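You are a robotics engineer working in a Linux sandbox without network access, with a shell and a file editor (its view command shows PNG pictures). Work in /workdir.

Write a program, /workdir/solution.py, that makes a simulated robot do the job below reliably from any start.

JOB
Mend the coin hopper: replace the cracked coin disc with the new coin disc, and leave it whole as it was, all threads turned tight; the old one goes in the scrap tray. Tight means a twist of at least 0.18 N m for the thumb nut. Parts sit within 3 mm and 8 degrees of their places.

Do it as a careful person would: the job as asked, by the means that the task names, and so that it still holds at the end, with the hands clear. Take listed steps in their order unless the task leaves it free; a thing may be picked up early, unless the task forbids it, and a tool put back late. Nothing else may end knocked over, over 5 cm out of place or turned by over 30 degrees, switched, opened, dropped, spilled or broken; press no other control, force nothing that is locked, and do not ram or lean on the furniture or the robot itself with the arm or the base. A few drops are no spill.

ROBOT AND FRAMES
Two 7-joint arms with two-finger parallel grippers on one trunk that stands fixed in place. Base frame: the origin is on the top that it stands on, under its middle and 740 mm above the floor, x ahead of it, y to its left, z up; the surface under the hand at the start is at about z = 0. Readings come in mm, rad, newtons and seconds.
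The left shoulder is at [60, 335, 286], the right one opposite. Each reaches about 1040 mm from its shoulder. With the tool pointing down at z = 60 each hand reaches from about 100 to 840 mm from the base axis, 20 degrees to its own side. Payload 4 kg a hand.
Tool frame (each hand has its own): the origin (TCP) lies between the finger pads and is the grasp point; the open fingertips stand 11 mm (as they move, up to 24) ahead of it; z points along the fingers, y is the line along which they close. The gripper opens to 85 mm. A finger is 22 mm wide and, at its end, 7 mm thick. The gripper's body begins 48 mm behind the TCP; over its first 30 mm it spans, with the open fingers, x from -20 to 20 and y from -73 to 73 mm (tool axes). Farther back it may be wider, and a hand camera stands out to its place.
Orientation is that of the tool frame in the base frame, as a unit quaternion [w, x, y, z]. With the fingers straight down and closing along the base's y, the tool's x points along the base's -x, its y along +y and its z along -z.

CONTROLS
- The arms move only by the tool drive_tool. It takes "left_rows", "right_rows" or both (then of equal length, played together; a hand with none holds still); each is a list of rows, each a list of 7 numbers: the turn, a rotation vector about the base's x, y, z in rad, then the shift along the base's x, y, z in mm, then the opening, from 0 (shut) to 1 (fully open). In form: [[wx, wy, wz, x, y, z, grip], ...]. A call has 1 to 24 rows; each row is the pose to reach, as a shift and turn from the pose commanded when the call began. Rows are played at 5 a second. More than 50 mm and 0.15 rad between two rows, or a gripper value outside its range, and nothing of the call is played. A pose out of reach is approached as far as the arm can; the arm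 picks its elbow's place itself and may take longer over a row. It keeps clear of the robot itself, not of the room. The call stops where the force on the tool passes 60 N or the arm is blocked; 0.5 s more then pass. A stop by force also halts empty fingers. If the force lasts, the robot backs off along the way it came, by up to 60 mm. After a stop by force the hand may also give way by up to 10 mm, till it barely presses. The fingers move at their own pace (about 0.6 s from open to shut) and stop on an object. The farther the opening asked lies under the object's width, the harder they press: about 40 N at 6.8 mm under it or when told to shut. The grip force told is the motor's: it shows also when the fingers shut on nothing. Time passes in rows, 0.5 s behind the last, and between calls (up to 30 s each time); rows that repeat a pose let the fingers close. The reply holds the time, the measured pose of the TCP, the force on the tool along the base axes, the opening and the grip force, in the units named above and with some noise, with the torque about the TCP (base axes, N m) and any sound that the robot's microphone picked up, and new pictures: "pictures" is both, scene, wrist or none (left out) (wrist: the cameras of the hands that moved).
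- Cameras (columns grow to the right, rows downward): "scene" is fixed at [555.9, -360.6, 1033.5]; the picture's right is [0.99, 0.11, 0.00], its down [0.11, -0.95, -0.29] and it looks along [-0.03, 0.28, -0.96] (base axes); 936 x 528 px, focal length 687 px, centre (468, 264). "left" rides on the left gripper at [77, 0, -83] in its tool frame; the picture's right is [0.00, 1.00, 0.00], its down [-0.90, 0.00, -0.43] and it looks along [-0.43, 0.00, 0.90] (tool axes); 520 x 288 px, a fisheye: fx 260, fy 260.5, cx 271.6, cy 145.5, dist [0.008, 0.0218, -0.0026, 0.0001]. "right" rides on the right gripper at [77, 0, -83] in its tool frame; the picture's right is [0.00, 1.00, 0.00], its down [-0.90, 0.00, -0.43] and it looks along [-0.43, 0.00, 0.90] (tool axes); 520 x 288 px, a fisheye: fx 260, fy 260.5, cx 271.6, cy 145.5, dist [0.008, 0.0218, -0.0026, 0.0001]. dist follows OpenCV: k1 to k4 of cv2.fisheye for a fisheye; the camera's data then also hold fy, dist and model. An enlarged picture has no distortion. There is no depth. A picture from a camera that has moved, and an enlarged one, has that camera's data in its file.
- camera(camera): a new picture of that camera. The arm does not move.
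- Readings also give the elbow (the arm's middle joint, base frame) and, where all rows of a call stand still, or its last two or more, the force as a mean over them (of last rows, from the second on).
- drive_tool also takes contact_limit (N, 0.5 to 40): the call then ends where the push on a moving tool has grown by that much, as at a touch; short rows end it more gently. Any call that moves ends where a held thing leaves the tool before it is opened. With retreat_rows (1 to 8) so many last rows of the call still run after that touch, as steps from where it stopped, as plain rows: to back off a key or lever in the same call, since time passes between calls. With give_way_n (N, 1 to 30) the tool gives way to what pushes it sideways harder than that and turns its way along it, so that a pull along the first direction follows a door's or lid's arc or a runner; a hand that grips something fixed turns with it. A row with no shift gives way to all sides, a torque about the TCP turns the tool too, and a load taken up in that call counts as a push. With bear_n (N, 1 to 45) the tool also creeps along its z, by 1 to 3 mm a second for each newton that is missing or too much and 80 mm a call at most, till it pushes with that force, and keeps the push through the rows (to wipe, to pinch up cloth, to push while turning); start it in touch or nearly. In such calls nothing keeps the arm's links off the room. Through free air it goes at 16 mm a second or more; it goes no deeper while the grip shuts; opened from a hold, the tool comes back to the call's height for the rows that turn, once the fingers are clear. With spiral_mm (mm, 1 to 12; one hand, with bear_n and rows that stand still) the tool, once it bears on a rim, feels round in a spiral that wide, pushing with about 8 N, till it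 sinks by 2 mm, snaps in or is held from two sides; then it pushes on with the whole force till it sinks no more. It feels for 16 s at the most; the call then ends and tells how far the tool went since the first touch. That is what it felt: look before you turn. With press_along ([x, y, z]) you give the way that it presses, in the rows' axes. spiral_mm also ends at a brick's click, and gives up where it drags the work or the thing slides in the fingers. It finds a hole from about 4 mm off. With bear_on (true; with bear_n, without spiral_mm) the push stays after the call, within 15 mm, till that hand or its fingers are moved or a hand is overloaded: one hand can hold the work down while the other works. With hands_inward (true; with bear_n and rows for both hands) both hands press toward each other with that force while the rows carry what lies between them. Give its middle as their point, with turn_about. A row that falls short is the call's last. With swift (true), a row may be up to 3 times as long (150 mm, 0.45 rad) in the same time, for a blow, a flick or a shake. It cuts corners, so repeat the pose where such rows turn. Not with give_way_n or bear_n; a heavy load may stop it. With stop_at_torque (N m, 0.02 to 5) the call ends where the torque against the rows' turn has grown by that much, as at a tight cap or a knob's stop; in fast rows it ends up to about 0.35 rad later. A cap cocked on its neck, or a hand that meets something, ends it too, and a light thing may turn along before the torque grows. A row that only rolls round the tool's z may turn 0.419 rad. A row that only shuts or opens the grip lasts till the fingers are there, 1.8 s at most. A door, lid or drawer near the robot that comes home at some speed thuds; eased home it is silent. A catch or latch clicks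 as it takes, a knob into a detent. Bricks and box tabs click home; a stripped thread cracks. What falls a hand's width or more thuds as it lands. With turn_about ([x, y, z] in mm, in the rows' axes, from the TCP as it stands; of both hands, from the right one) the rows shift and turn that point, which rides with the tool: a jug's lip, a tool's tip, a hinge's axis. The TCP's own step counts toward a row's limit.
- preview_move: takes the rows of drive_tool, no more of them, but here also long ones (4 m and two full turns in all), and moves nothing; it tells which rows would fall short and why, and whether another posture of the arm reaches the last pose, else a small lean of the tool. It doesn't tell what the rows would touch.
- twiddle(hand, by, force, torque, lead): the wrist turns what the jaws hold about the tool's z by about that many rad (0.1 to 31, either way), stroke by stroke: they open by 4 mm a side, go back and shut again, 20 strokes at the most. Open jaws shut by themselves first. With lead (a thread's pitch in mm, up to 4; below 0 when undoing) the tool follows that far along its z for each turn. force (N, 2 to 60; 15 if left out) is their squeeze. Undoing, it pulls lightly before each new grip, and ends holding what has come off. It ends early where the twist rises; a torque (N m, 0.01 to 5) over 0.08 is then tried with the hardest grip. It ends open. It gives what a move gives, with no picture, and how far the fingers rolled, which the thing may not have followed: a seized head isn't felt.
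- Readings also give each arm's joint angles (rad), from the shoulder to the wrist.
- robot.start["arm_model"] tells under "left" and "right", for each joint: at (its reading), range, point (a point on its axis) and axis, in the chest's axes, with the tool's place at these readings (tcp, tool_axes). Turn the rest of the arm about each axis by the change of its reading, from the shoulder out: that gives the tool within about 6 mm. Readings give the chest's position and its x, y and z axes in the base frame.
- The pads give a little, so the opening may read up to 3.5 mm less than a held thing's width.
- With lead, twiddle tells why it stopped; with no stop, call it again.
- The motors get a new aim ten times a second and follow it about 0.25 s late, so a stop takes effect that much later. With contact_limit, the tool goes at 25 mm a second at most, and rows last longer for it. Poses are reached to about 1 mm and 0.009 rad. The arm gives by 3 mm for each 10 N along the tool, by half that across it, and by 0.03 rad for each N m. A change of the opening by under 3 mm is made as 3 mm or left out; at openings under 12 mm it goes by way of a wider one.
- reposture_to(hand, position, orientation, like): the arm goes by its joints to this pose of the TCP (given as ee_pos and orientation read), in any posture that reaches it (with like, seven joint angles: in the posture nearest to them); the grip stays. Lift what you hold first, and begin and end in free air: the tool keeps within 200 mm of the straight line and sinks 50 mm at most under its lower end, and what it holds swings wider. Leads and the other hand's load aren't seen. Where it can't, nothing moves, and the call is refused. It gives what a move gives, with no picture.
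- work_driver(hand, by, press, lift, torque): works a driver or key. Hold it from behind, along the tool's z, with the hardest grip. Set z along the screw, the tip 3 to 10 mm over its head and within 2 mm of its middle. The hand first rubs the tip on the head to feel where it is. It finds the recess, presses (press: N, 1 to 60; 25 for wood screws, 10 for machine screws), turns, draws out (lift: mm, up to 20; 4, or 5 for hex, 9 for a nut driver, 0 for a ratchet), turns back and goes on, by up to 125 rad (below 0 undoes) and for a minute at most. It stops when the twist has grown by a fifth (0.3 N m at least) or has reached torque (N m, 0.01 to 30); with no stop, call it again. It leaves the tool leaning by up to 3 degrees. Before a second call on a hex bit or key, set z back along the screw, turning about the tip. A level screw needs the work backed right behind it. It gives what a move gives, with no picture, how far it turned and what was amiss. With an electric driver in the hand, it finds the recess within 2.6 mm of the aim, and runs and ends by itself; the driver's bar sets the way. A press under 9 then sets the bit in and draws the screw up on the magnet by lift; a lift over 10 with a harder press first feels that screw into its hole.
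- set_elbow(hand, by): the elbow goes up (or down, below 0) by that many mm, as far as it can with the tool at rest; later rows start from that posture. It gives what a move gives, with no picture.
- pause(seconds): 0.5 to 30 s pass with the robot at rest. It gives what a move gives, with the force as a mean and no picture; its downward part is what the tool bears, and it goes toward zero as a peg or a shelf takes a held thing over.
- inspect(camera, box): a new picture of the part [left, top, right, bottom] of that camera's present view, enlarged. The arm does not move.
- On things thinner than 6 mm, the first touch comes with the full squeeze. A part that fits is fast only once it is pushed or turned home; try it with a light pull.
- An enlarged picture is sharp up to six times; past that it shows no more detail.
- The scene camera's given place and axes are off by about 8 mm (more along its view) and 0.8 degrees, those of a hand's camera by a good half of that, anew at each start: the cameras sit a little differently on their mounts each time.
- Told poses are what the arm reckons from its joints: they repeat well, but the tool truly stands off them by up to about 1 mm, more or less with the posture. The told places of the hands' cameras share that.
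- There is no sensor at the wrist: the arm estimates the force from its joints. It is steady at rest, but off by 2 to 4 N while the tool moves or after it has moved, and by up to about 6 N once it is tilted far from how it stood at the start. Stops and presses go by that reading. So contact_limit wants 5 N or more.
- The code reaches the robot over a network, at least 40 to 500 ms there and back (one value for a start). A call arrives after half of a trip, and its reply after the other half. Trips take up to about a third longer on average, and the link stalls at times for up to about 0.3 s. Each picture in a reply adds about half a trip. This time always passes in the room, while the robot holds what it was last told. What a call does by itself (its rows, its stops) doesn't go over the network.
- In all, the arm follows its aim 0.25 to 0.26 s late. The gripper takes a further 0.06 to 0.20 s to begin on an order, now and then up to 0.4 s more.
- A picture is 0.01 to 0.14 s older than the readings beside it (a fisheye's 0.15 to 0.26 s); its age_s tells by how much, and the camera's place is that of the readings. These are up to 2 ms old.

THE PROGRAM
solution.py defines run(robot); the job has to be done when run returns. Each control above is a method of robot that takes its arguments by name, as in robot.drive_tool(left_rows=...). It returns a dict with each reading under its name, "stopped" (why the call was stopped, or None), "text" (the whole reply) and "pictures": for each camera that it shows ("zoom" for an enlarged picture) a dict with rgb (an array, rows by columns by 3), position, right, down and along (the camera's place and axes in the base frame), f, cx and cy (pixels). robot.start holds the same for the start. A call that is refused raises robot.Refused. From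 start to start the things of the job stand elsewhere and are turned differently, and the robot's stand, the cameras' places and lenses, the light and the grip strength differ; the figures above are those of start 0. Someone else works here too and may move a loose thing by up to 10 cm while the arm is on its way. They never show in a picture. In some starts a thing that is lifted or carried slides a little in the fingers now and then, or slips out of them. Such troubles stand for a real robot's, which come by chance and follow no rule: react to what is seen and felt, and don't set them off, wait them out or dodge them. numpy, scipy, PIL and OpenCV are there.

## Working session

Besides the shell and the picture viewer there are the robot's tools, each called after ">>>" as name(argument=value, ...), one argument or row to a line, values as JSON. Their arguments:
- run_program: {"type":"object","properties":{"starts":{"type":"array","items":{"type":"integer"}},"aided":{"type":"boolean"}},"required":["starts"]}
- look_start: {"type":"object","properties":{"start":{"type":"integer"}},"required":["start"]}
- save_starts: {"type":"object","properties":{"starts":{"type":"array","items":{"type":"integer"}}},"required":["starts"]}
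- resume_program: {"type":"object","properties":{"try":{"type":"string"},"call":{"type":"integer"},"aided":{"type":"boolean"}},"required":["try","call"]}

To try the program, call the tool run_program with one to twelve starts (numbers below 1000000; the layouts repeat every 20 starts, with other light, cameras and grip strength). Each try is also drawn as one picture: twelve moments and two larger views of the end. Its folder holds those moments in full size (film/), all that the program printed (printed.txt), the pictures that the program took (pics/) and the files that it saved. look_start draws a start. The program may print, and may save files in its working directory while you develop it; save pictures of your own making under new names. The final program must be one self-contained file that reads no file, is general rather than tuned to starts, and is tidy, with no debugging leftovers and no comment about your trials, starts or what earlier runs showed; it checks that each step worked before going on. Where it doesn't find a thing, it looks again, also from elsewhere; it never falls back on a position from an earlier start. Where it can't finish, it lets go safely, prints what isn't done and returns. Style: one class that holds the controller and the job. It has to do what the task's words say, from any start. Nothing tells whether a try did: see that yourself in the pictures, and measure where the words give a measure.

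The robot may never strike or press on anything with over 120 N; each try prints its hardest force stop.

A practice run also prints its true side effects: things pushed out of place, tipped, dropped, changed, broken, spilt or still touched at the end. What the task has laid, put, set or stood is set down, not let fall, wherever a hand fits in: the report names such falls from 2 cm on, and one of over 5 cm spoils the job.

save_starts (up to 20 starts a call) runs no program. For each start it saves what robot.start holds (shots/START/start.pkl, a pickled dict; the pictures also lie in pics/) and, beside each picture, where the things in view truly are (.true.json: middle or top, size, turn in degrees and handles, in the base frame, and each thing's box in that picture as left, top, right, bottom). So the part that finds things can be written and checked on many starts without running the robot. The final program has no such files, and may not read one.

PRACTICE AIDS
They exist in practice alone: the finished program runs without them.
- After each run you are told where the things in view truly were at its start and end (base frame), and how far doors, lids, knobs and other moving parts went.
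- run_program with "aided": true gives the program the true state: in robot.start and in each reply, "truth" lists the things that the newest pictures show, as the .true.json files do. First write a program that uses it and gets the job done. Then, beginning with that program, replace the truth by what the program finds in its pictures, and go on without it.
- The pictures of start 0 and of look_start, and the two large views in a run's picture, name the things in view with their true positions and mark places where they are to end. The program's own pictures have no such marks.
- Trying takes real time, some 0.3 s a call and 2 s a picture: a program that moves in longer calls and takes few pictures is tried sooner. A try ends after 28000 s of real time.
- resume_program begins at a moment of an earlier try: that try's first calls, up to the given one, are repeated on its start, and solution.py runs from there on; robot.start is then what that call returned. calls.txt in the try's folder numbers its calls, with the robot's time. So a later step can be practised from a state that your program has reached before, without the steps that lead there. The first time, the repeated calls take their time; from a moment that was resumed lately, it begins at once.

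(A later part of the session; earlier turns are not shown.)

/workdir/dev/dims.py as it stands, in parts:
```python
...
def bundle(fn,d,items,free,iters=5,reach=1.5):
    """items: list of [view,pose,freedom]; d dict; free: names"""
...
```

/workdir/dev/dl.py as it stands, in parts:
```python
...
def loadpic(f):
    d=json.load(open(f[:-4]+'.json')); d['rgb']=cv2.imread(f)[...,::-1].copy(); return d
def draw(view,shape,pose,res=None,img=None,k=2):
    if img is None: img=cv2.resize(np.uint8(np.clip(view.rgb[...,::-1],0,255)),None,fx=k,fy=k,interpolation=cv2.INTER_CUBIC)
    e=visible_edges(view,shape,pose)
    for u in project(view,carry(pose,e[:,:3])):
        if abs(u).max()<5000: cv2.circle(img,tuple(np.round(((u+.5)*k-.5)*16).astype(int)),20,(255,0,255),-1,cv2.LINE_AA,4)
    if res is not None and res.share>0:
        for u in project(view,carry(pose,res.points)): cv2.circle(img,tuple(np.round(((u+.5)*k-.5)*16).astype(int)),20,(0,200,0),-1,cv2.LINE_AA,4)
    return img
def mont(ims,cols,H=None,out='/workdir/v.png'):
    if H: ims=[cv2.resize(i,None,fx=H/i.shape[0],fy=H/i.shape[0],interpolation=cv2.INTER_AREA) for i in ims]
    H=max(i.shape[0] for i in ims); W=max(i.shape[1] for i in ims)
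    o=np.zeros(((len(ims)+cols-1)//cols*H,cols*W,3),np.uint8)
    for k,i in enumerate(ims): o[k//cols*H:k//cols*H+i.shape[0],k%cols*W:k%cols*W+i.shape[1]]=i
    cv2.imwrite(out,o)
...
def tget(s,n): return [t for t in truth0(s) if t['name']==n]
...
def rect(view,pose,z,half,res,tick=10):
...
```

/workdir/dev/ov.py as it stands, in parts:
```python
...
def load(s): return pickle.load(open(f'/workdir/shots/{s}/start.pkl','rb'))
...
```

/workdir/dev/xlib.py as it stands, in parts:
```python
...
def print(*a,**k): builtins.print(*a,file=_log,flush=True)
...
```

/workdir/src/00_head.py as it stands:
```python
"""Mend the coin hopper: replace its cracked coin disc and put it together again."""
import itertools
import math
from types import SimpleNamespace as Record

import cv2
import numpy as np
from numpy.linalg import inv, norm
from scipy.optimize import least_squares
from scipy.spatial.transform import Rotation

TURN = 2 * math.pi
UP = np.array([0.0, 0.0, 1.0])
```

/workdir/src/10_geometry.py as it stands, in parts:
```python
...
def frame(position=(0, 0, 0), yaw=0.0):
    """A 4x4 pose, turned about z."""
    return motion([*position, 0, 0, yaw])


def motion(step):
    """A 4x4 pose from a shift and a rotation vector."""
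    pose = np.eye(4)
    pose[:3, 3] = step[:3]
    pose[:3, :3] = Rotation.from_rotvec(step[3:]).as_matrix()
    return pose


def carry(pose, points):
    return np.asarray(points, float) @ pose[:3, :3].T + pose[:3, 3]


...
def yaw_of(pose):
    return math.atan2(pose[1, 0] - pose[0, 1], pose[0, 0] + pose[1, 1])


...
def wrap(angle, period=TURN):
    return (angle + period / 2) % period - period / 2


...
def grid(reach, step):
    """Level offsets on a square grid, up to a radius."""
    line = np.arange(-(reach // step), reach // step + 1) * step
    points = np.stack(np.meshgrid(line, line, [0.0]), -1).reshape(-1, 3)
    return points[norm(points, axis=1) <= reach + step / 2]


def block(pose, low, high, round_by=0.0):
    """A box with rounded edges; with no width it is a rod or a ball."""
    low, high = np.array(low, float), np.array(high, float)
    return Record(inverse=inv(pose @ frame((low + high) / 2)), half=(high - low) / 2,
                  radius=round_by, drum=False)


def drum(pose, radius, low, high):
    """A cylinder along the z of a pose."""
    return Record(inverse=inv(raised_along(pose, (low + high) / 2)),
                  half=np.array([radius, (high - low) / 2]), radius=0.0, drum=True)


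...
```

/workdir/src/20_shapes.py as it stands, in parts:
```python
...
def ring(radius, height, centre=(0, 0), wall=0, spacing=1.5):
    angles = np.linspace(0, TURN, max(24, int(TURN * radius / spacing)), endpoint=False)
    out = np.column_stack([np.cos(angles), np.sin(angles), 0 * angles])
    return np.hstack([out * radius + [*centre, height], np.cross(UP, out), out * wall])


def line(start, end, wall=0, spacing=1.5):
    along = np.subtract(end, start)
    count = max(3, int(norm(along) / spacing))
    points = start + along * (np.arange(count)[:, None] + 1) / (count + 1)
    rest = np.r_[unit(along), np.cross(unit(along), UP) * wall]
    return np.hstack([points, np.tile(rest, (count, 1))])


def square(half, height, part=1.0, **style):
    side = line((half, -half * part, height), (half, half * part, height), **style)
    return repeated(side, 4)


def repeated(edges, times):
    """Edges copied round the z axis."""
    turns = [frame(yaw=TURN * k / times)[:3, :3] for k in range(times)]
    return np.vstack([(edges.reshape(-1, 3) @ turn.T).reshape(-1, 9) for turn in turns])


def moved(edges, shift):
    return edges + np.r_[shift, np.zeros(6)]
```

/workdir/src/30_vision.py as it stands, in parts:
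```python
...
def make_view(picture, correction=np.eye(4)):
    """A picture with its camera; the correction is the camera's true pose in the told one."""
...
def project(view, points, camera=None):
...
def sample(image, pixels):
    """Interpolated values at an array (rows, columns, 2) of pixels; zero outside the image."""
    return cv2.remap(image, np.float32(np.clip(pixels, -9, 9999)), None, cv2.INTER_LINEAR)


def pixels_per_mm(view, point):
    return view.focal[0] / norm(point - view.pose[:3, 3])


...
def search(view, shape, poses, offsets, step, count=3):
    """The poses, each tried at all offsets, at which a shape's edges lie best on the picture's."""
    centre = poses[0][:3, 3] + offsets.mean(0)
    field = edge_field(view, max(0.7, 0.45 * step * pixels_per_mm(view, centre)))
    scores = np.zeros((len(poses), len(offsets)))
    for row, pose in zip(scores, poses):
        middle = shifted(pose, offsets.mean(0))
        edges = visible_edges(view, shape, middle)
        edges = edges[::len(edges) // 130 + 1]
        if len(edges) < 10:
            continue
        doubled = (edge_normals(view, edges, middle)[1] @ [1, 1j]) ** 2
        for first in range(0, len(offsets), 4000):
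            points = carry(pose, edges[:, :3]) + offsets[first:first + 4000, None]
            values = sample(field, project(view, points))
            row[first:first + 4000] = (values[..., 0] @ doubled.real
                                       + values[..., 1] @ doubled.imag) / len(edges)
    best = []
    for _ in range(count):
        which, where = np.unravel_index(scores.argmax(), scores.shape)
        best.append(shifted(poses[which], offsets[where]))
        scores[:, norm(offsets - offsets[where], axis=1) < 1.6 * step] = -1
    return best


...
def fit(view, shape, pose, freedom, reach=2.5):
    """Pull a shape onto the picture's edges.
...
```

View /workdir/v.png

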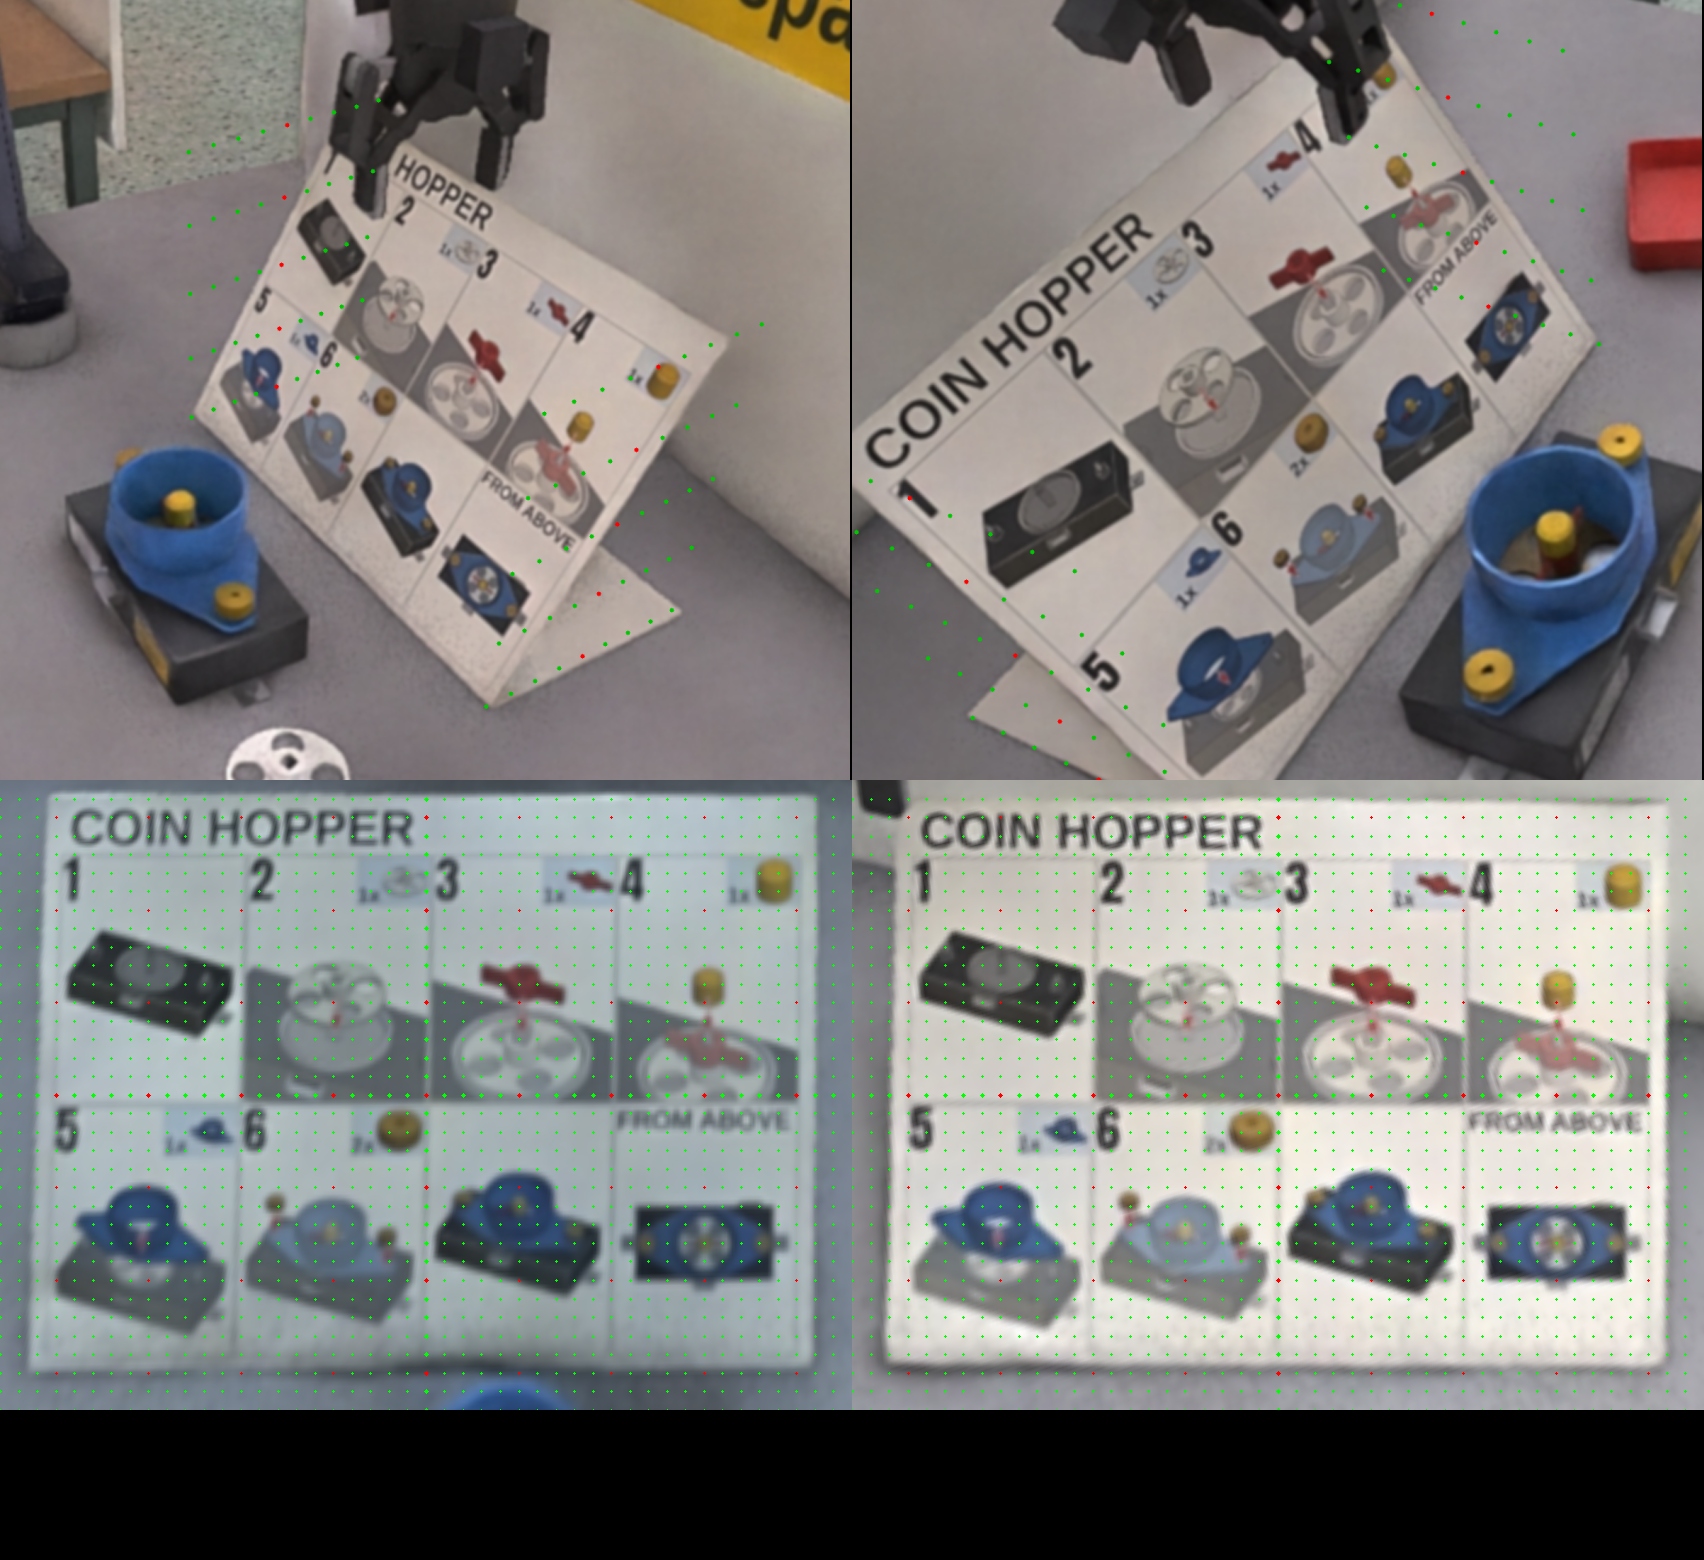

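```bash
cd /workdir && cat >> src/20_shapes.py <<'E'


def mirrored(edges):
    return np.vstack([edges, edges * np.tile([1, -1, 1], 3)])


def nut_shape():
    return Record(edges=np.vstack([ring(13.07, 17, spacing=1), ring(3.25, 17, spacing=0.6)]),
                  solids=[drum(ORIGIN, 13, 0, 17)], colour="yellow", period=0,
                  radius=14, height=17, step=1.5)


def cap_shape():
    edges = [ring(11, 16, spacing=1), ring(8, 19, spacing=1), ring(11, 0, wall=1, spacing=1)]
    return Record(edges=np.vstack(edges), solids=[drum(ORIGIN, 11, 0, 16), drum(ORIGIN, 8, 0, 19)],
                  colour="yellow", period=0, radius=11, height=19, step=1.5)


def stirrer_shape():
    blade = np.vstack([mirrored(line((13, 2.45, 11.3), (30, 2.45, 11.3), spacing=0.9)),
                       line((31, -2, 11.3), (31, 2, 11.3), spacing=0.5)])
    edges = [ring(12, 14, spacing=1), ring(12, 0, wall=1, spacing=1),
             square(5.58, 14, spacing=0.9), repeated(blade, 2)]
    solids = [drum(ORIGIN, 12, 0, 14), block(ORIGIN, (-31, -2.4, 2), (31, 2.4, 11.3))]
    return Record(edges=np.vstack(edges), solids=solids, colour="red", period=TURN / 2,
                  radius=31, height=14, step=1.5)


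def disc_shape(colour):
    pocket = np.vstack([ring(11.9, 5, (19, 19)), ring(11.9, 0, (19, 19), wall=-1, spacing=3)])
    edges = [ring(41.5, 5, spacing=2), ring(41.5, 0, wall=1, spacing=4), repeated(pocket, 4),
             ring(12, 19), square(5.58, 19, spacing=0.9)]
    return Record(edges=np.vstack(edges), solids=[drum(ORIGIN, 12, 0, 19)], colour=colour,
                  period=TURN / 4, radius=42, height=19, step=2.5)


def bowl_shape():
    ear = [mirrored(line((32, 48.95, 3.5), (99, 12.75, 3.5), spacing=2)),
           line((102, -8, 3.5), (102, 8, 3.5)), line((-28, 50.3, 3.5), (28, 50.3, 3.5), spacing=3),
           ring(4.3, 3.5, (88, 0), spacing=1)]
    edges = [ring(50.42, 54, spacing=3), ring(46.85, 54, spacing=3), repeated(np.vstack(ear), 2)]
    wall = [block(frame(yaw=yaw), (44, -12.5, 6), (48.5, 12.5, 53))
            for yaw in np.arange(12) * TURN / 12]
    return Record(edges=np.vstack(edges), solids=wall, colour="blue", period=TURN / 2,
                  radius=103, height=54, step=3)


def hopper_shape():
    """The whole hopper, as it looks with bowl and nuts on."""
    bowl, nut = bowl_shape(), nut_shape()
    nuts = repeated(moved(nut.edges[::2], (STUD, 0, SEAT["nut"])), 2)
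    edges = [moved(bowl.edges, (0, 0, SEAT["bowl"])), nuts,
             moved(cap_shape().edges[::2], (0, 0, SEAT["cap"]))]
    solids = [placed(solid, frame((0, 0, SEAT["bowl"]))) for solid in bowl.solids] \
        + [drum(frame((x, 0, SEAT["nut"])), 13, 0, 17) for x in (-STUD, STUD)]
    return Record(edges=np.vstack(edges), solids=solids, colour="blue", period=TURN / 2,
                  radius=110, height=108, step=3)


def tray_shape():
    edges = [square(62.5, 35, 0.88, spacing=3), square(59.5, 35, 0.88, spacing=6),
             square(62.5, 0, 0.88, wall=1, spacing=3)]
    return Record(edges=np.vstack(edges), solids=[], colour="red", period=TURN / 4,
                  radius=88, height=35, step=3)


def leaflet_shape():
    """The outline and ruling of the leaflet's page, which leans back from its front foot."""
    strokes = [((x, 0), (x, 305)) for x in (-210, 210)] \
        + [((x, 8), (x, 280)) for x in (-101, 0, 101)] \
        + [((-210, y), (210, y)) for y in (0, 305)] + [((-202, 146), (202, 146))] \
        + [((113, y), (189, y)) for y in (51, 91)] + [((x, 51), (x, 91)) for x in (113, 189)] \
        + [((-101, 220), (0, 192)), ((0, 213), (101, 185)), ((101, 203), (202, 175))]
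    edges = np.vstack([line((*a, 0), (*b, 0), spacing=9) for a, b in strokes])
    edges = (edges.reshape(-1, 3) @ PAGE[:3, :3].T).reshape(-1, 9)
    return Record(edges=edges, solids=[], colour=None, period=TURN, radius=260, height=265, step=5)
E
cat >> src/00_head.py <<'E'
ORIGIN = np.eye(4)

# The hopper, in mm. Its x runs through both studs, its y towards the leaflet and the wall.
STUD = 88
SEAT = {"disc": 46, "stirrer": 65, "cap": 80, "bowl": 54, "nut": 58}
PAGE = np.eye(4)
PAGE[:3, :3] = Rotation.from_rotvec([math.radians(60), 0, 0]).as_matrix()
E
cat >> src/10_geometry.py <<'E'


def placed(solid, pose):
    return Record(**{**vars(solid), "inverse": solid.inverse @ inv(pose)})
E
cat >> src/30_vision.py <<'E'


def colour_mask(view, colour):
    """Where a wide picture has a colour, judged against the grey of the table."""
    hue, saturation, value = cv2.split(cv2.cvtColor(
        view.rgb / np.float32(np.median(view.rgb.reshape(-1, 3), axis=0) + 1), cv2.COLOR_RGB2HSV))
    if colour == "white":
        return np.float32((saturation < 0.25) & (value > 1.15))
    middle, spread, least = {"blue": (210, 30, 0.3), "yellow": (48, 18, 0.4),
                             "red": (0, 18, 0.35), "tan": (38, 22, 0.2)}[colour]
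    return np.float32((np.abs(wrap(hue - middle, 360)) < spread) & (saturation > least))


def turned_copies(shape, pose, spread=TURN):
    """A pose turned about its upright, finely enough for a search, up to spread either way."""
    span = min(spread, shape.period / 2)
    count = math.ceil(span * min(shape.radius, 150) / shape.step / 1.4)
    return [pose @ frame(yaw=span * k / max(count, 1))
            for k in range(-count, count + (span < shape.period / 2 or not count))]


def coloured_places(view, shape, places):
    """Those places on the table at which a wide picture has a thing's colour."""
    size = 0.4 * shape.radius * pixels_per_mm(view, places.mean(0))
    amount = cv2.GaussianBlur(colour_mask(view, shape.colour), (0, 0), size)
    pixels = project(view, places + UP * shape.height / 2)
    found = np.concatenate([sample(amount, some[None])[0]
                            for some in np.array_split(pixels, len(pixels) // 30000 + 1)])
    return places[found > shape.tint]
E
sed -i 's/radius=14, height=17, step=1.5/&, tint=0.2/; s/radius=11, height=19, step=1.5/&, tint=0.2/; s/radius=31, height=14, step=1.5/&, tint=0.15/; s/radius=42, height=19, step=2.5/&, tint=0.25/; s/radius=103, height=54, step=3/&, tint=0.3/; s/radius=110, height=108, step=3/&, tint=0.3/; s/radius=88, height=35, step=3/&, tint=0.25/' src/20_shapes.py
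cat > dev/t5.py <<'E'
exec(open('/workdir/dev/dims.py').read())
ims=[]
for s in range(20):
    v=make_view(loadpic(f'/workdir/shots/{s}/pics/000_scene.png')); b=tget(s,'hopper bowl')[0]; H=frame([*b['centre'][:2],0],math.radians(b['yaw']))
    t=time.time(); sh=hopper_shape()
    pl=coloured_places(v,sh,grid(600,3)+[400,0,0])
    rs=[fit(v,sh,p,[5,5,.01,1e-4,1e-4,.05],4) for p in search(v,sh,turned_copies(sh,ORIGIN),pl,3)]
    r=max(rs,key=lambda r:r.share); o=f'{s} hop n={len(pl)} {np.round([x.share for x in rs],2)} {r.pose[:2,3]-H[:2,3]} {math.degrees(wrap(yaw_of(r.pose)-yaw_of(H),math.pi)):.1f} t{time.time()-t:.1f}'
    img=draw(v,sh,r.pose,r,k=1)
    v.pose=H@frame(yaw=round(wrap(yaw_of(r.pose)-yaw_of(H))/math.pi)*math.pi)@inv(r.pose)@v.pose
    t=time.time(); sh=leaflet_shape(); rs=[]
    for side in (H,H@frame(yaw=math.pi)):
        P=side@frame((0,170,0))
        rs+=[fit(v,sh,p,[8,8,.01,1e-4,1e-4,.05],7) for p in search(v,sh,turned_copies(sh,P,.35),grid(190,5),5)]
    L=tget(s,'coin hopper leaflet')[0]; P=frame([*L['centre'][:2],0],math.radians(L['yaw']))@frame((0,-96,0))
    r=max(rs,key=lambda r:r.share*r.shown); o+=f' | leaf {np.round([x.share*x.shown for x in rs],2)} {r.pose[:2,3]-P[:2,3]} {math.degrees(wrap(yaw_of(r.pose)-yaw_of(P))):.1f} t{time.time()-t:.1f}'
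    draw(v,sh,r.pose,r,img,k=1)
    for n,sh in (('scrap',tray_shape()),('coin disc',disc_shape('white'))):
        t=time.time(); pl=coloured_places(v,sh,carry(H,grid(520,sh.step)))
        rs=[fit(v,sh,p,[5,5,.01,1e-4,1e-4,.1],4) for p in search(v,sh,turned_copies(sh,ORIGIN),pl,sh.step)]
        r=max(rs,key=lambda r:r.share); T=tget(s,n); T=T[0].get('centre',T[0].get('top')) if T else [0,0]
        o+=f' | {n[:5]} {len(pl)} {np.round([x.share for x in rs],2)} {(r.pose[:2,3]-T[:2]).round()} t{time.time()-t:.1f}'
        draw(v,sh,r.pose,r,img,k=1)
    print(o); ims.append(img)
mont([ims[k] for k in (0,3,4,16)],2)
E
python3 dev/t5.py
```

```text
0 hop n=1546 [0.54 0.55 0.54] [-0.1   9.08] 0.3 t3.0 | leaf [0.44 0.35 0.42 0.19 0.2  0.22] [0.55 1.12] -0.9 t0.9 | scrap 3002 [0.54 0.55 0.58] [ 3. -0.] t0.5 | coin  34675 [0.96 0.96 0.95] [ 2. -3.] t3.6
1 hop n=955 [0.55 0.55 0.49] [4.59 2.57] -0.8 t2.8 | leaf [0.44 0.42 0.36 0.21 0.22 0.15] [-4.27 -3.65] -0.1 t1.0 | scrap 2757 [0.5  0.42 0.44] [-7.  2.] t0.4 | coin  30889 [0.84 0.85 0.86] [-4.  1.] t3.3
2 hop n=1999 [0.84 0.84 0.41] [-15.24   6.74] 0.5 t3.1 | leaf [0.61 0.48 0.4  0.19 0.22 0.21] [ 1.1  -1.36] -0.9 t1.0 | scrap 3327 [0.5  0.5  0.48] [-6. -3.] t0.5 | coin  30330 [0.84 0.84 0.82] [-4. -0.] t3.3/workdir/src/30_vision.py:70: RuntimeWarning: Mean of empty slice.
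  centre = poses[0][:3, 3] + offsets.mean(0)
numpy/_core/_methods.py:136: RuntimeWarning: invalid value encountered in divide
  ret = um.true_divide(
/workdir/src/30_vision.py:74: RuntimeWarning: Mean of empty slice.
  middle = shifted(pose, offsets.mean(0))
Traceback (most recent call last):
  File "/workdir/dev/t5.py", line 20, in <module>
    rs=[fit(v,sh,p,[5,5,.01,1e-4,1e-4,.1],4) for p in search(v,sh,turned_copies(sh,ORIGIN),pl,sh.step)]
                                                      ~~~~~~^^^^^^^^^^^^^^^^^^^^^^^^^^^^^^^^^^^^^^^^^^
  File "/workdir/src/30_vision.py", line 87, in search
    which, where = np.unravel_index(scores.argmax(), scores.shape)
                                    ~~~~~~~~~~~~~^^
ValueError: attempt to get argmax of an empty sequence
```

View /workdir/v.png

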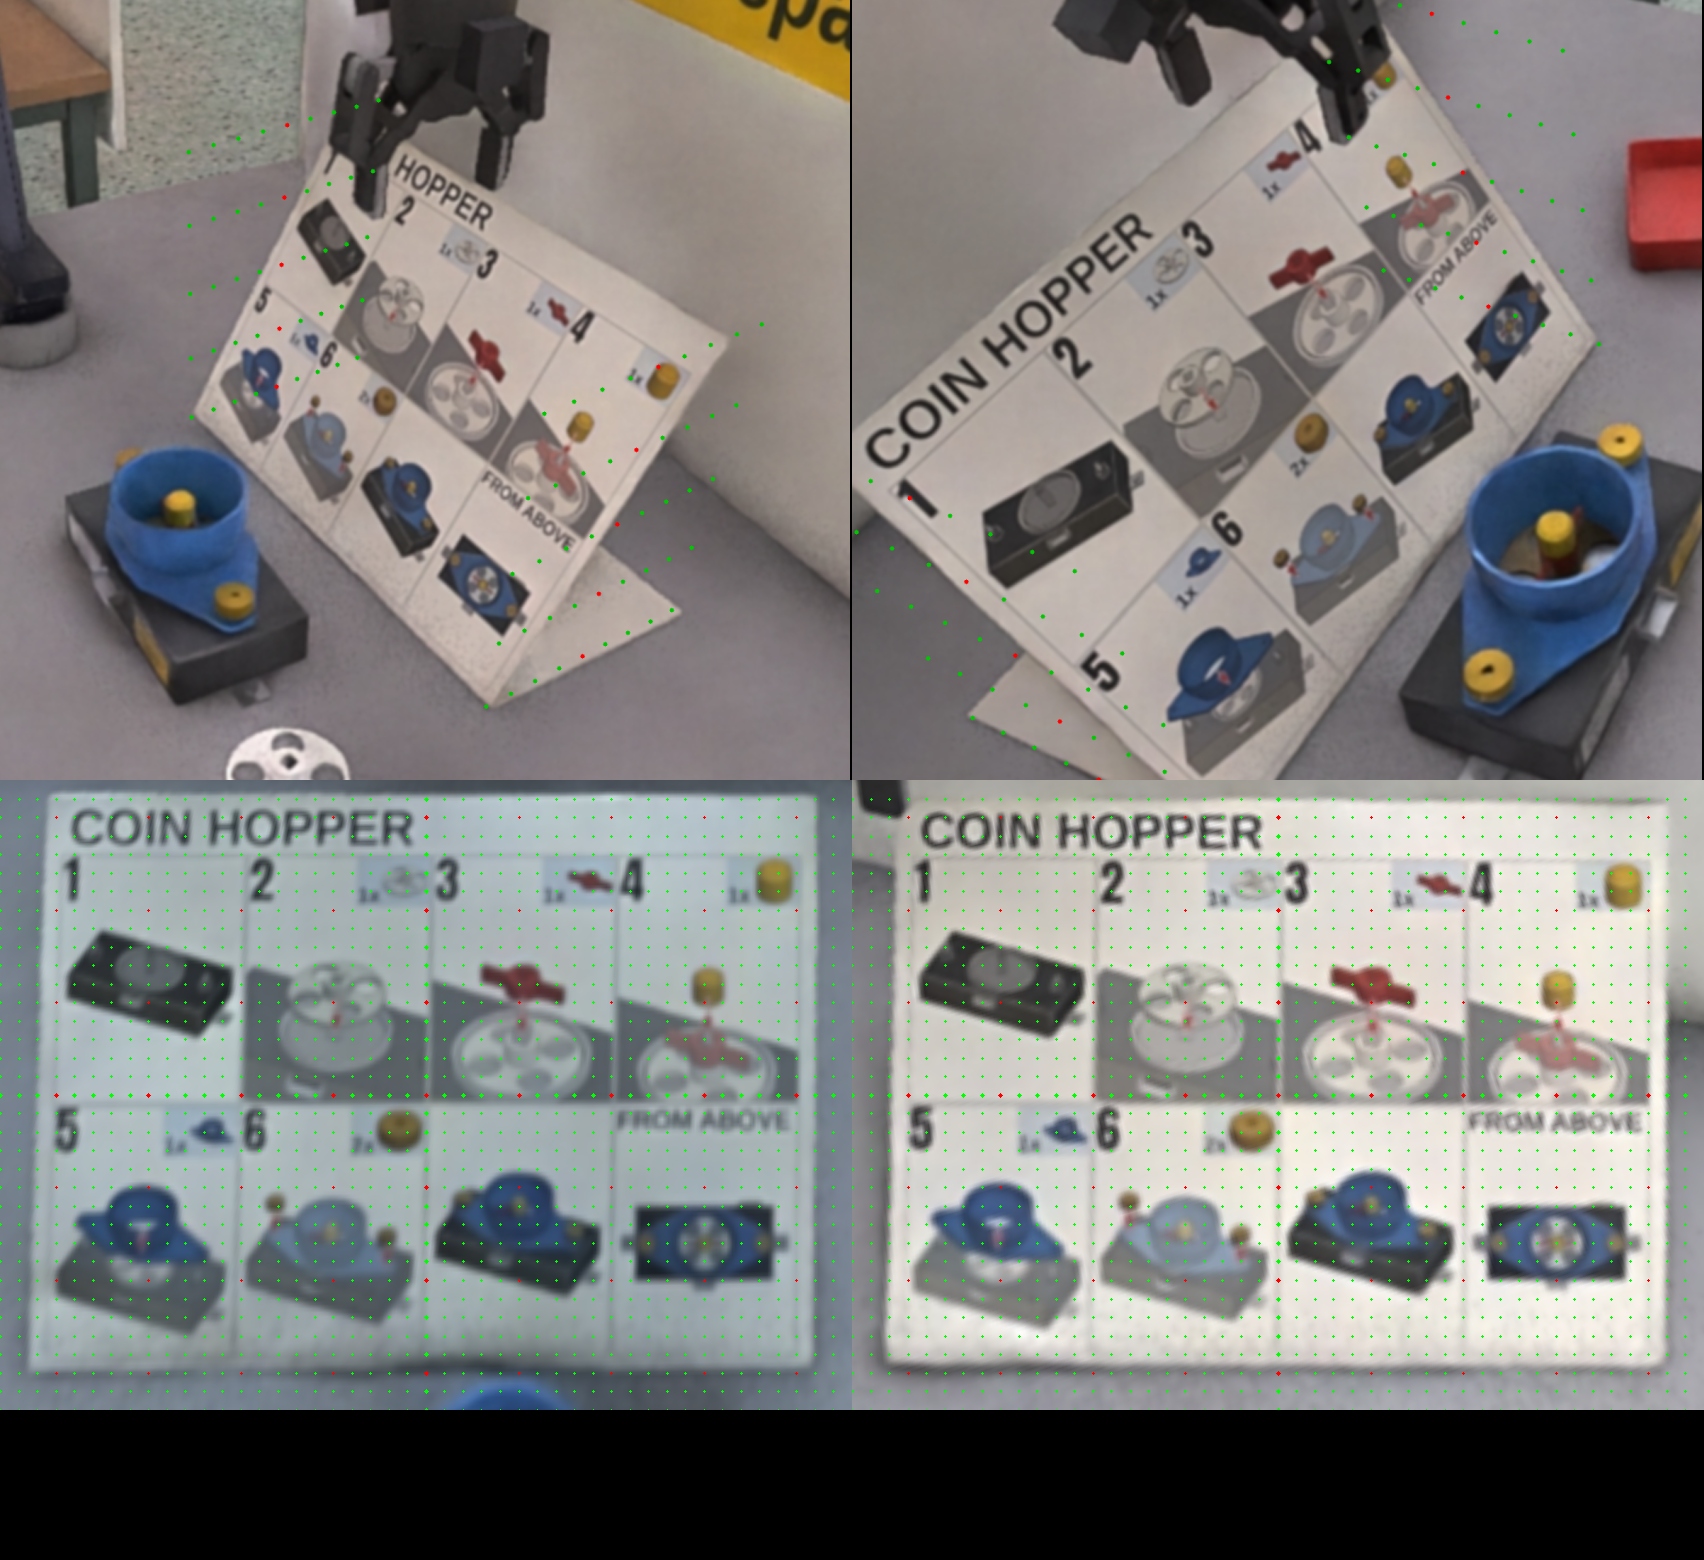

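```bash
cd /workdir && python3 - <<'E'
import re
p='src/30_vision.py'; s=open(p).read()
s=s.replace('''picture's."""
    centre = poses[0]''','''picture's."""
    if not len(offsets):
        return []
    centre = poses[0]''')
open(p,'w').write(s)
p='dev/t5.py'; s=open(p).read()
s=s.replace("        r=max(rs,key=lambda r:r.share); T=tget","        if not rs: o+=' | none'; continue\n        r=max(rs,key=lambda r:r.share); T=tget")
s=s.replace("    draw(v,sh,r.pose,r,img,k=1)\n    for","    draw(v,sh,r.pose,r,img,k=1); keep['leaf'].append([v,r.pose,[8,8,8,.01,.01,.05]])\n    for").replace("ims=[]","ims=[]; keep={'leaf':[],'scrap':[],'coin disc':[]}").replace("        draw(v,sh,r.pose,r,img,k=1)\n    print","        draw(v,sh,r.pose,r,img,k=1); keep[n].append([v,r.pose,[5,5,3,.01,.01,.05]])\n    print")
s+="pickle.dump(keep,open('/tmp/keep.pkl','wb'))\n"
open(p,'w').write(s)
E
python3 dev/t5.py 2>&1 | cut -c1-230
```

```text
0 hop n=1546 [0.54 0.55 0.54] [-0.1   9.08] 0.3 t3.0 | leaf [0.44 0.35 0.42 0.19 0.2  0.22] [0.55 1.12] -0.9 t1.0 | scrap 3002 [0.54 0.55 0.58] [ 3. -0.] t0.5 | coin  34675 [0.96 0.96 0.95] [ 2. -3.] t3.7
1 hop n=955 [0.55 0.55 0.49] [4.59 2.57] -0.8 t2.7 | leaf [0.44 0.42 0.36 0.21 0.22 0.15] [-4.27 -3.65] -0.1 t1.0 | scrap 2757 [0.5  0.42 0.44] [-7.  2.] t0.4 | coin  30889 [0.84 0.85 0.86] [-4.  1.] t3.2
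2 hop n=1999 [0.84 0.84 0.41] [-15.24   6.74] 0.5 t3.1 | leaf [0.61 0.48 0.4  0.19 0.22 0.21] [ 1.1  -1.36] -0.9 t1.0 | scrap 3327 [0.5  0.5  0.48] [-6. -3.] t0.5 | coin  30330 [0.84 0.84 0.82] [-4. -0.] t3.2
3 hop n=1265 [0.79 0.79 0.58] [ 8.41 13.93] -0.1 t2.9 | leaf [0.44 0.44 0.36 0.14 0.19 0.15] [4.33 2.92] -1.8 t1.0 | none | coin  31376 [0.82 0.81 0.46] [2. 2.] t3.3
4 hop n=2245 [0.62 0.59 0.62] [  1.27 -10.62] -0.8 t3.3 | leaf [0.5  0.53 0.52 0.17 0.17 0.2 ] [1.55 0.77] 0.9 t1.0 | scrap 3489 [0.6 0.6 0.6] [1. 3.] t0.5 | coin  37442 [0.63 0.63 0.49] [ 4. -2.] t4.3
5 hop n=3128 [0.67 0.65 0.67] [10.03 12.24] -1.4 t4.2 | leaf [0.51 0.56 0.43 0.26 0.24 0.22] [-1.53  7.04] -0.5 t1.1 | scrap 3894 [0.77 0.76 0.79] [-4.  5.] t0.7 | coin  26222 [0.83 0.82 0.82] [ 0. -1.] t3.1
6 hop n=1614 [0.75 0.76 0.75] [-3.84 36.02] 0.1 t3.3 | leaf [0.54 0.48 0.43 0.18 0.14 0.19] [-0.19  0.31] 0.8 t1.1 | scrap 2766 [0.63 0.64 0.56] [-2.  3.] t0.5 | coin  31720 [0.97 0.97 0.52] [1. 2.] t3.5
7 hop n=1248 [0.77 0.77 0.77] [-3.96 17.5 ] 0.8 t3.1 | leaf [0.66 0.53 0.59 0.2  0.3  0.28] [-2.92  3.11] -0.2 t1.1 | scrap 2738 [0.76 0.75 0.64] [-1.  5.] t0.5 | coin  39698 [0.97 0.97 0.98] [1. 2.] t4.7
8 hop n=1247 [0.75 0.74 0.76] [  8.2  -17.17] 0.4 t3.2 | leaf [0.47 0.51 0.41 0.24 0.21 0.21] [ 0.2  -0.15] -0.0 t1.0 | scrap 2657 [0.63 0.51 0.64] [-1.  1.] t0.5 | coin  38409 [0.97 0.96 0.96] [-0. -1.] t4.5
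9 hop n=1728 [0.73 0.73 0.73] [-4.03 -1.99] 0.1 t3.4 | leaf [0.53 0.49 0.43 0.23 0.13 0.18] [-3.44 -1.93] 0.6 t1.1 | scrap 2782 [0.66 0.5  0.66] [-2.  0.] t0.5 | coin  40355 [0.98 0.98 0.98] [-1.  0.] t4.6
10 hop n=1206 [0.84 0.79 0.84] [-10.14   0.3 ] -0.4 t3.1 | leaf [0.47 0.34 0.25 0.21 0.17 0.17] [-2.49 -3.4 ] -0.1 t1.1 | scrap 2833 [0.45 0.39 0.39] [-1. -1.] t0.5 | coin  26774 [0.98 0.98 0.98] [-1.  1.] t3.3
11 hop n=1634 [0.74 0.74 0.74] [-17.83  -2.03] 0.8 t3.4 | leaf [0.6  0.61 0.66 0.3  0.3  0.27] [-1.35 -5.12] -1.5 t1.1 | scrap 2725 [0.65 0.63 0.42] [ 1. -4.] t0.5 | coin  30822 [0.94 0.93 0.94] [-1. -1.] t3.7
12 hop n=1306 [0.79 0.78 0.46] [-10.74  -7.29] -0.1 t3.1 | leaf [0.61 0.57 0.42 0.26 0.21 0.15] [-0.93 -4.05] 0.3 t1.0 | scrap 2691 [0.5  0.39 0.51] [-2. -1.] t0.5 | coin  48053 [0.96 0.96 0.96] [-2.  0.] t5.6
13 hop n=1478 [0.69 0.69 0.69] [-9.42  0.66] 0.0 t3.3 | leaf [0.68 0.54 0.63 0.23 0.22 0.25] [-4.02 -1.44] -0.2 t1.1 | scrap 2714 [0.62 0.48 0.51] [-0. -2.] t0.5 | coin  36365 [0.98 0.97 0.97] [-0. -2.] t4.1
14 hop n=1199 [0.76 0.76 0.41] [-6.2  9.5] 0.4 t3.1 | leaf [0.56 0.44 0.51 0.23 0.25 0.21] [-0.88  1.46] -1.2 t1.1 | scrap 2747 [0.55 0.52 0.51] [-2. -0.] t0.5 | coin  39514 [0.97 0.97 0.97] [-0.  1.] t4.4
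15 hop n=1763 [0.67 0.68 0.68] [-0.95  8.35] 0.0 t3.3 | leaf [0.62 0.46 0.56 0.34 0.27 0.31] [-2.78  0.98] 0.1 t1.1 | scrap 2815 [0.52 0.48 0.52] [-3. -2.] t0.5 | coin  53421 [0.97 0.97 0.97] [-3. -0.] t6.3
16 hop n=2607 [0.5  0.51 0.53] [-11.16  -3.97] -0.8 t3.6 | leaf [0.57 0.5  0.48 0.22 0.29 0.2 ] [-4.53 -1.  ] 0.2 t1.0 | scrap 3108 [0.62 0.53 0.65] [11.  6.] t0.5 | coin  30371 [0.73 0.72 0.73] [7. 1.] t3.3
17 hop n=1308 [0.72 0.72 0.72] [-11.91   9.55] 0.2 t3.3 | leaf [0.58 0.5  0.55 0.23 0.18 0.19] [-1.57 -2.25] -0.4 t1.2 | scrap 2724 [0.6  0.61 0.63] [ 2. -0.] t0.6 | coin  32786 [0.98 0.98 0.98] [0. 0.] t4.2
18 hop n=1237 [0.74 0.74 0.45] [-3.62 -7.13] -0.4 t3.4 | leaf [0.51 0.55 0.44 0.17 0.15 0.21] [-1.48 -6.68] -0.1 t1.2 | scrap 2859 [0.52 0.57 0.5 ] [-2. -3.] t0.6 | coin  32471 [0.96 0.96 0.97] [-2. -0.] t4.1
19 hop n=1296 [0.73 0.66 0.72] [ 8.81 -2.78] -0.2 t3.4 | leaf [0.31 0.33 0.36 0.19 0.21 0.21] [-3.72 -2.46] 1.3 t1.3 | scrap 2797 [0.7  0.63 0.53] [-2. -1.] t0.6 | coin  28569 [0.94 0.94 0.93] [-1. -0.] t3.7
```

```bash
cd /workdir && cat > dev/t6.py <<'E'
exec(open('/workdir/dev/dims.py').read())
keep=pickle.load(open('/tmp/keep.pkl','rb'))
def leaf(lean,L,c,m,top,y0,y1,x0,x1,a1,b1,a2,b2,a3,b3,bot):
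    st=[((x,0),(x,305)) for x in (-210,210)]+[((x,10),(x,275)) for x in (-c,0,c)]+[((-200,y),(200,y)) for y in (0,L,m,top)]+[((116,y),(186,y)) for y in (y0,y1)]+[((x,54),(x,88)) for x in (x0,x1)]+[((-98,a1),(-3,b1)),((3,a2),(98,b2)),((104,a3),(199,b3))]
    e=np.vstack([line((*a,0),(*b,0),spacing=9.03) for a,b in st]); e=(e.reshape(-1,3)@Rotation.from_rotvec([math.radians(lean),0,0]).as_matrix().T).reshape(-1,9)
    return Record(edges=e,solids=[])
d=dict(lean=60,L=305,c=101,m=146,top=280,y0=51,y1=91,x0=113,x1=189,a1=219,b1=193,a2=212,b2=186,a3=202,b3=176,bot=8)
d=bundle(leaf,d,keep['leaf'],['lean','L','c','m','top','y0','y1','x0','x1','a1','b1','a2','b2','a3','b3'],iters=5,reach=5)
ims=[rect(v,p@motion([0,0,0,math.radians(d['lean']),0,0])@frame((0,150,0)),0,(230,170),1) .astype(float) for v,p,f in keep['leaf']]
a=np.uint8(np.median(ims,0)); a=cv2.resize(a,None,fx=2,fy=2,interpolation=cv2.INTER_CUBIC)
def tray(o,i,H,ob,ib,zb): return Record(edges=np.vstack([square(o,H,55/o,spacing=3),square(i,H,52/i,spacing=3),square(ob,0,55/ob,wall=1,spacing=3),square(ib,zb,50/ib,wall=-1,spacing=3)]),solids=[])
items=[]
for s in (20,21,22,24,25,30,31,32,34,36,37):
    f=sorted(glob.glob(f'/workdir/runs/012_start{s}/pics/*right.png'))[-1]; v=make_view(loadpic(f)); T=tget(s,'scrap')[0]; sh=tray_shape()
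    rs=[fit(v,sh,p,[5,5,5,.01,.01,.05],4) for p in search(v,sh,[frame([*T['top'][:2],0],math.radians(T['yaw']))],grid(15,2),2)]
    r=max(rs,key=lambda r:r.share)
    if r.shown>.5: items.append([v,r.pose,[5,5,5,.005,.005,.05]])
t=dict(o=62.5,i=59.5,H=35,ob=62.5,ib=59.5,zb=4)
t=bundle(tray,t,items+keep['scrap'],['i','H','ob'],iters=5,reach=2)
v,p,f=items[1]; im=draw(v,tray(**t),p,k=4); u=project(v,p[:3,3])*4; im=cv2.copyMakeBorder(im,400,400,400,400,0)[int(u[1])+60:int(u[1])+740,int(u[0])+60:int(u[0])+740]
mont([a,im],2)
E
python3 dev/t6.py
```

```text
share [0.74 0.55 0.55 0.78 0.61 0.57 0.65 0.74 0.68 0.81 0.77 0.77 0.73 0.75 0.62 0.71 0.6  0.69 0.78 0.78] rms 0.4
{'lean': (59.94, 0.42), 'L': (303.74, 0.46), 'c': (100.85, 0.08), 'm': (143.48, 0.29), 'top': (277.33, 0.44), 'y0': (50.5, 0.26), 'y1': (89.7, 0.29), 'x0': (113.29, 0.33), 'x1': (188.29, 0.3), 'a1': (217.11, 0.62), 'b1': (189.75, 0.56), 'a2': (209.15, 0.54), 'b2': (182.29, 0.51), 'a3': (199.67, 0.52), 'b3': (172.94, 0.5)}
share [0.75 0.83 0.68 0.79 0.72 0.81 0.74 0.78 0.74 0.86 0.82 0.77 0.78 0.79 0.81 0.69 0.84 0.8  0.85 0.77 0.75 0.88] rms 0.38
{'i': (62.44, 0.05), 'H': (33.04, 0.19), 'ob': (63.02, 0.11)}
```

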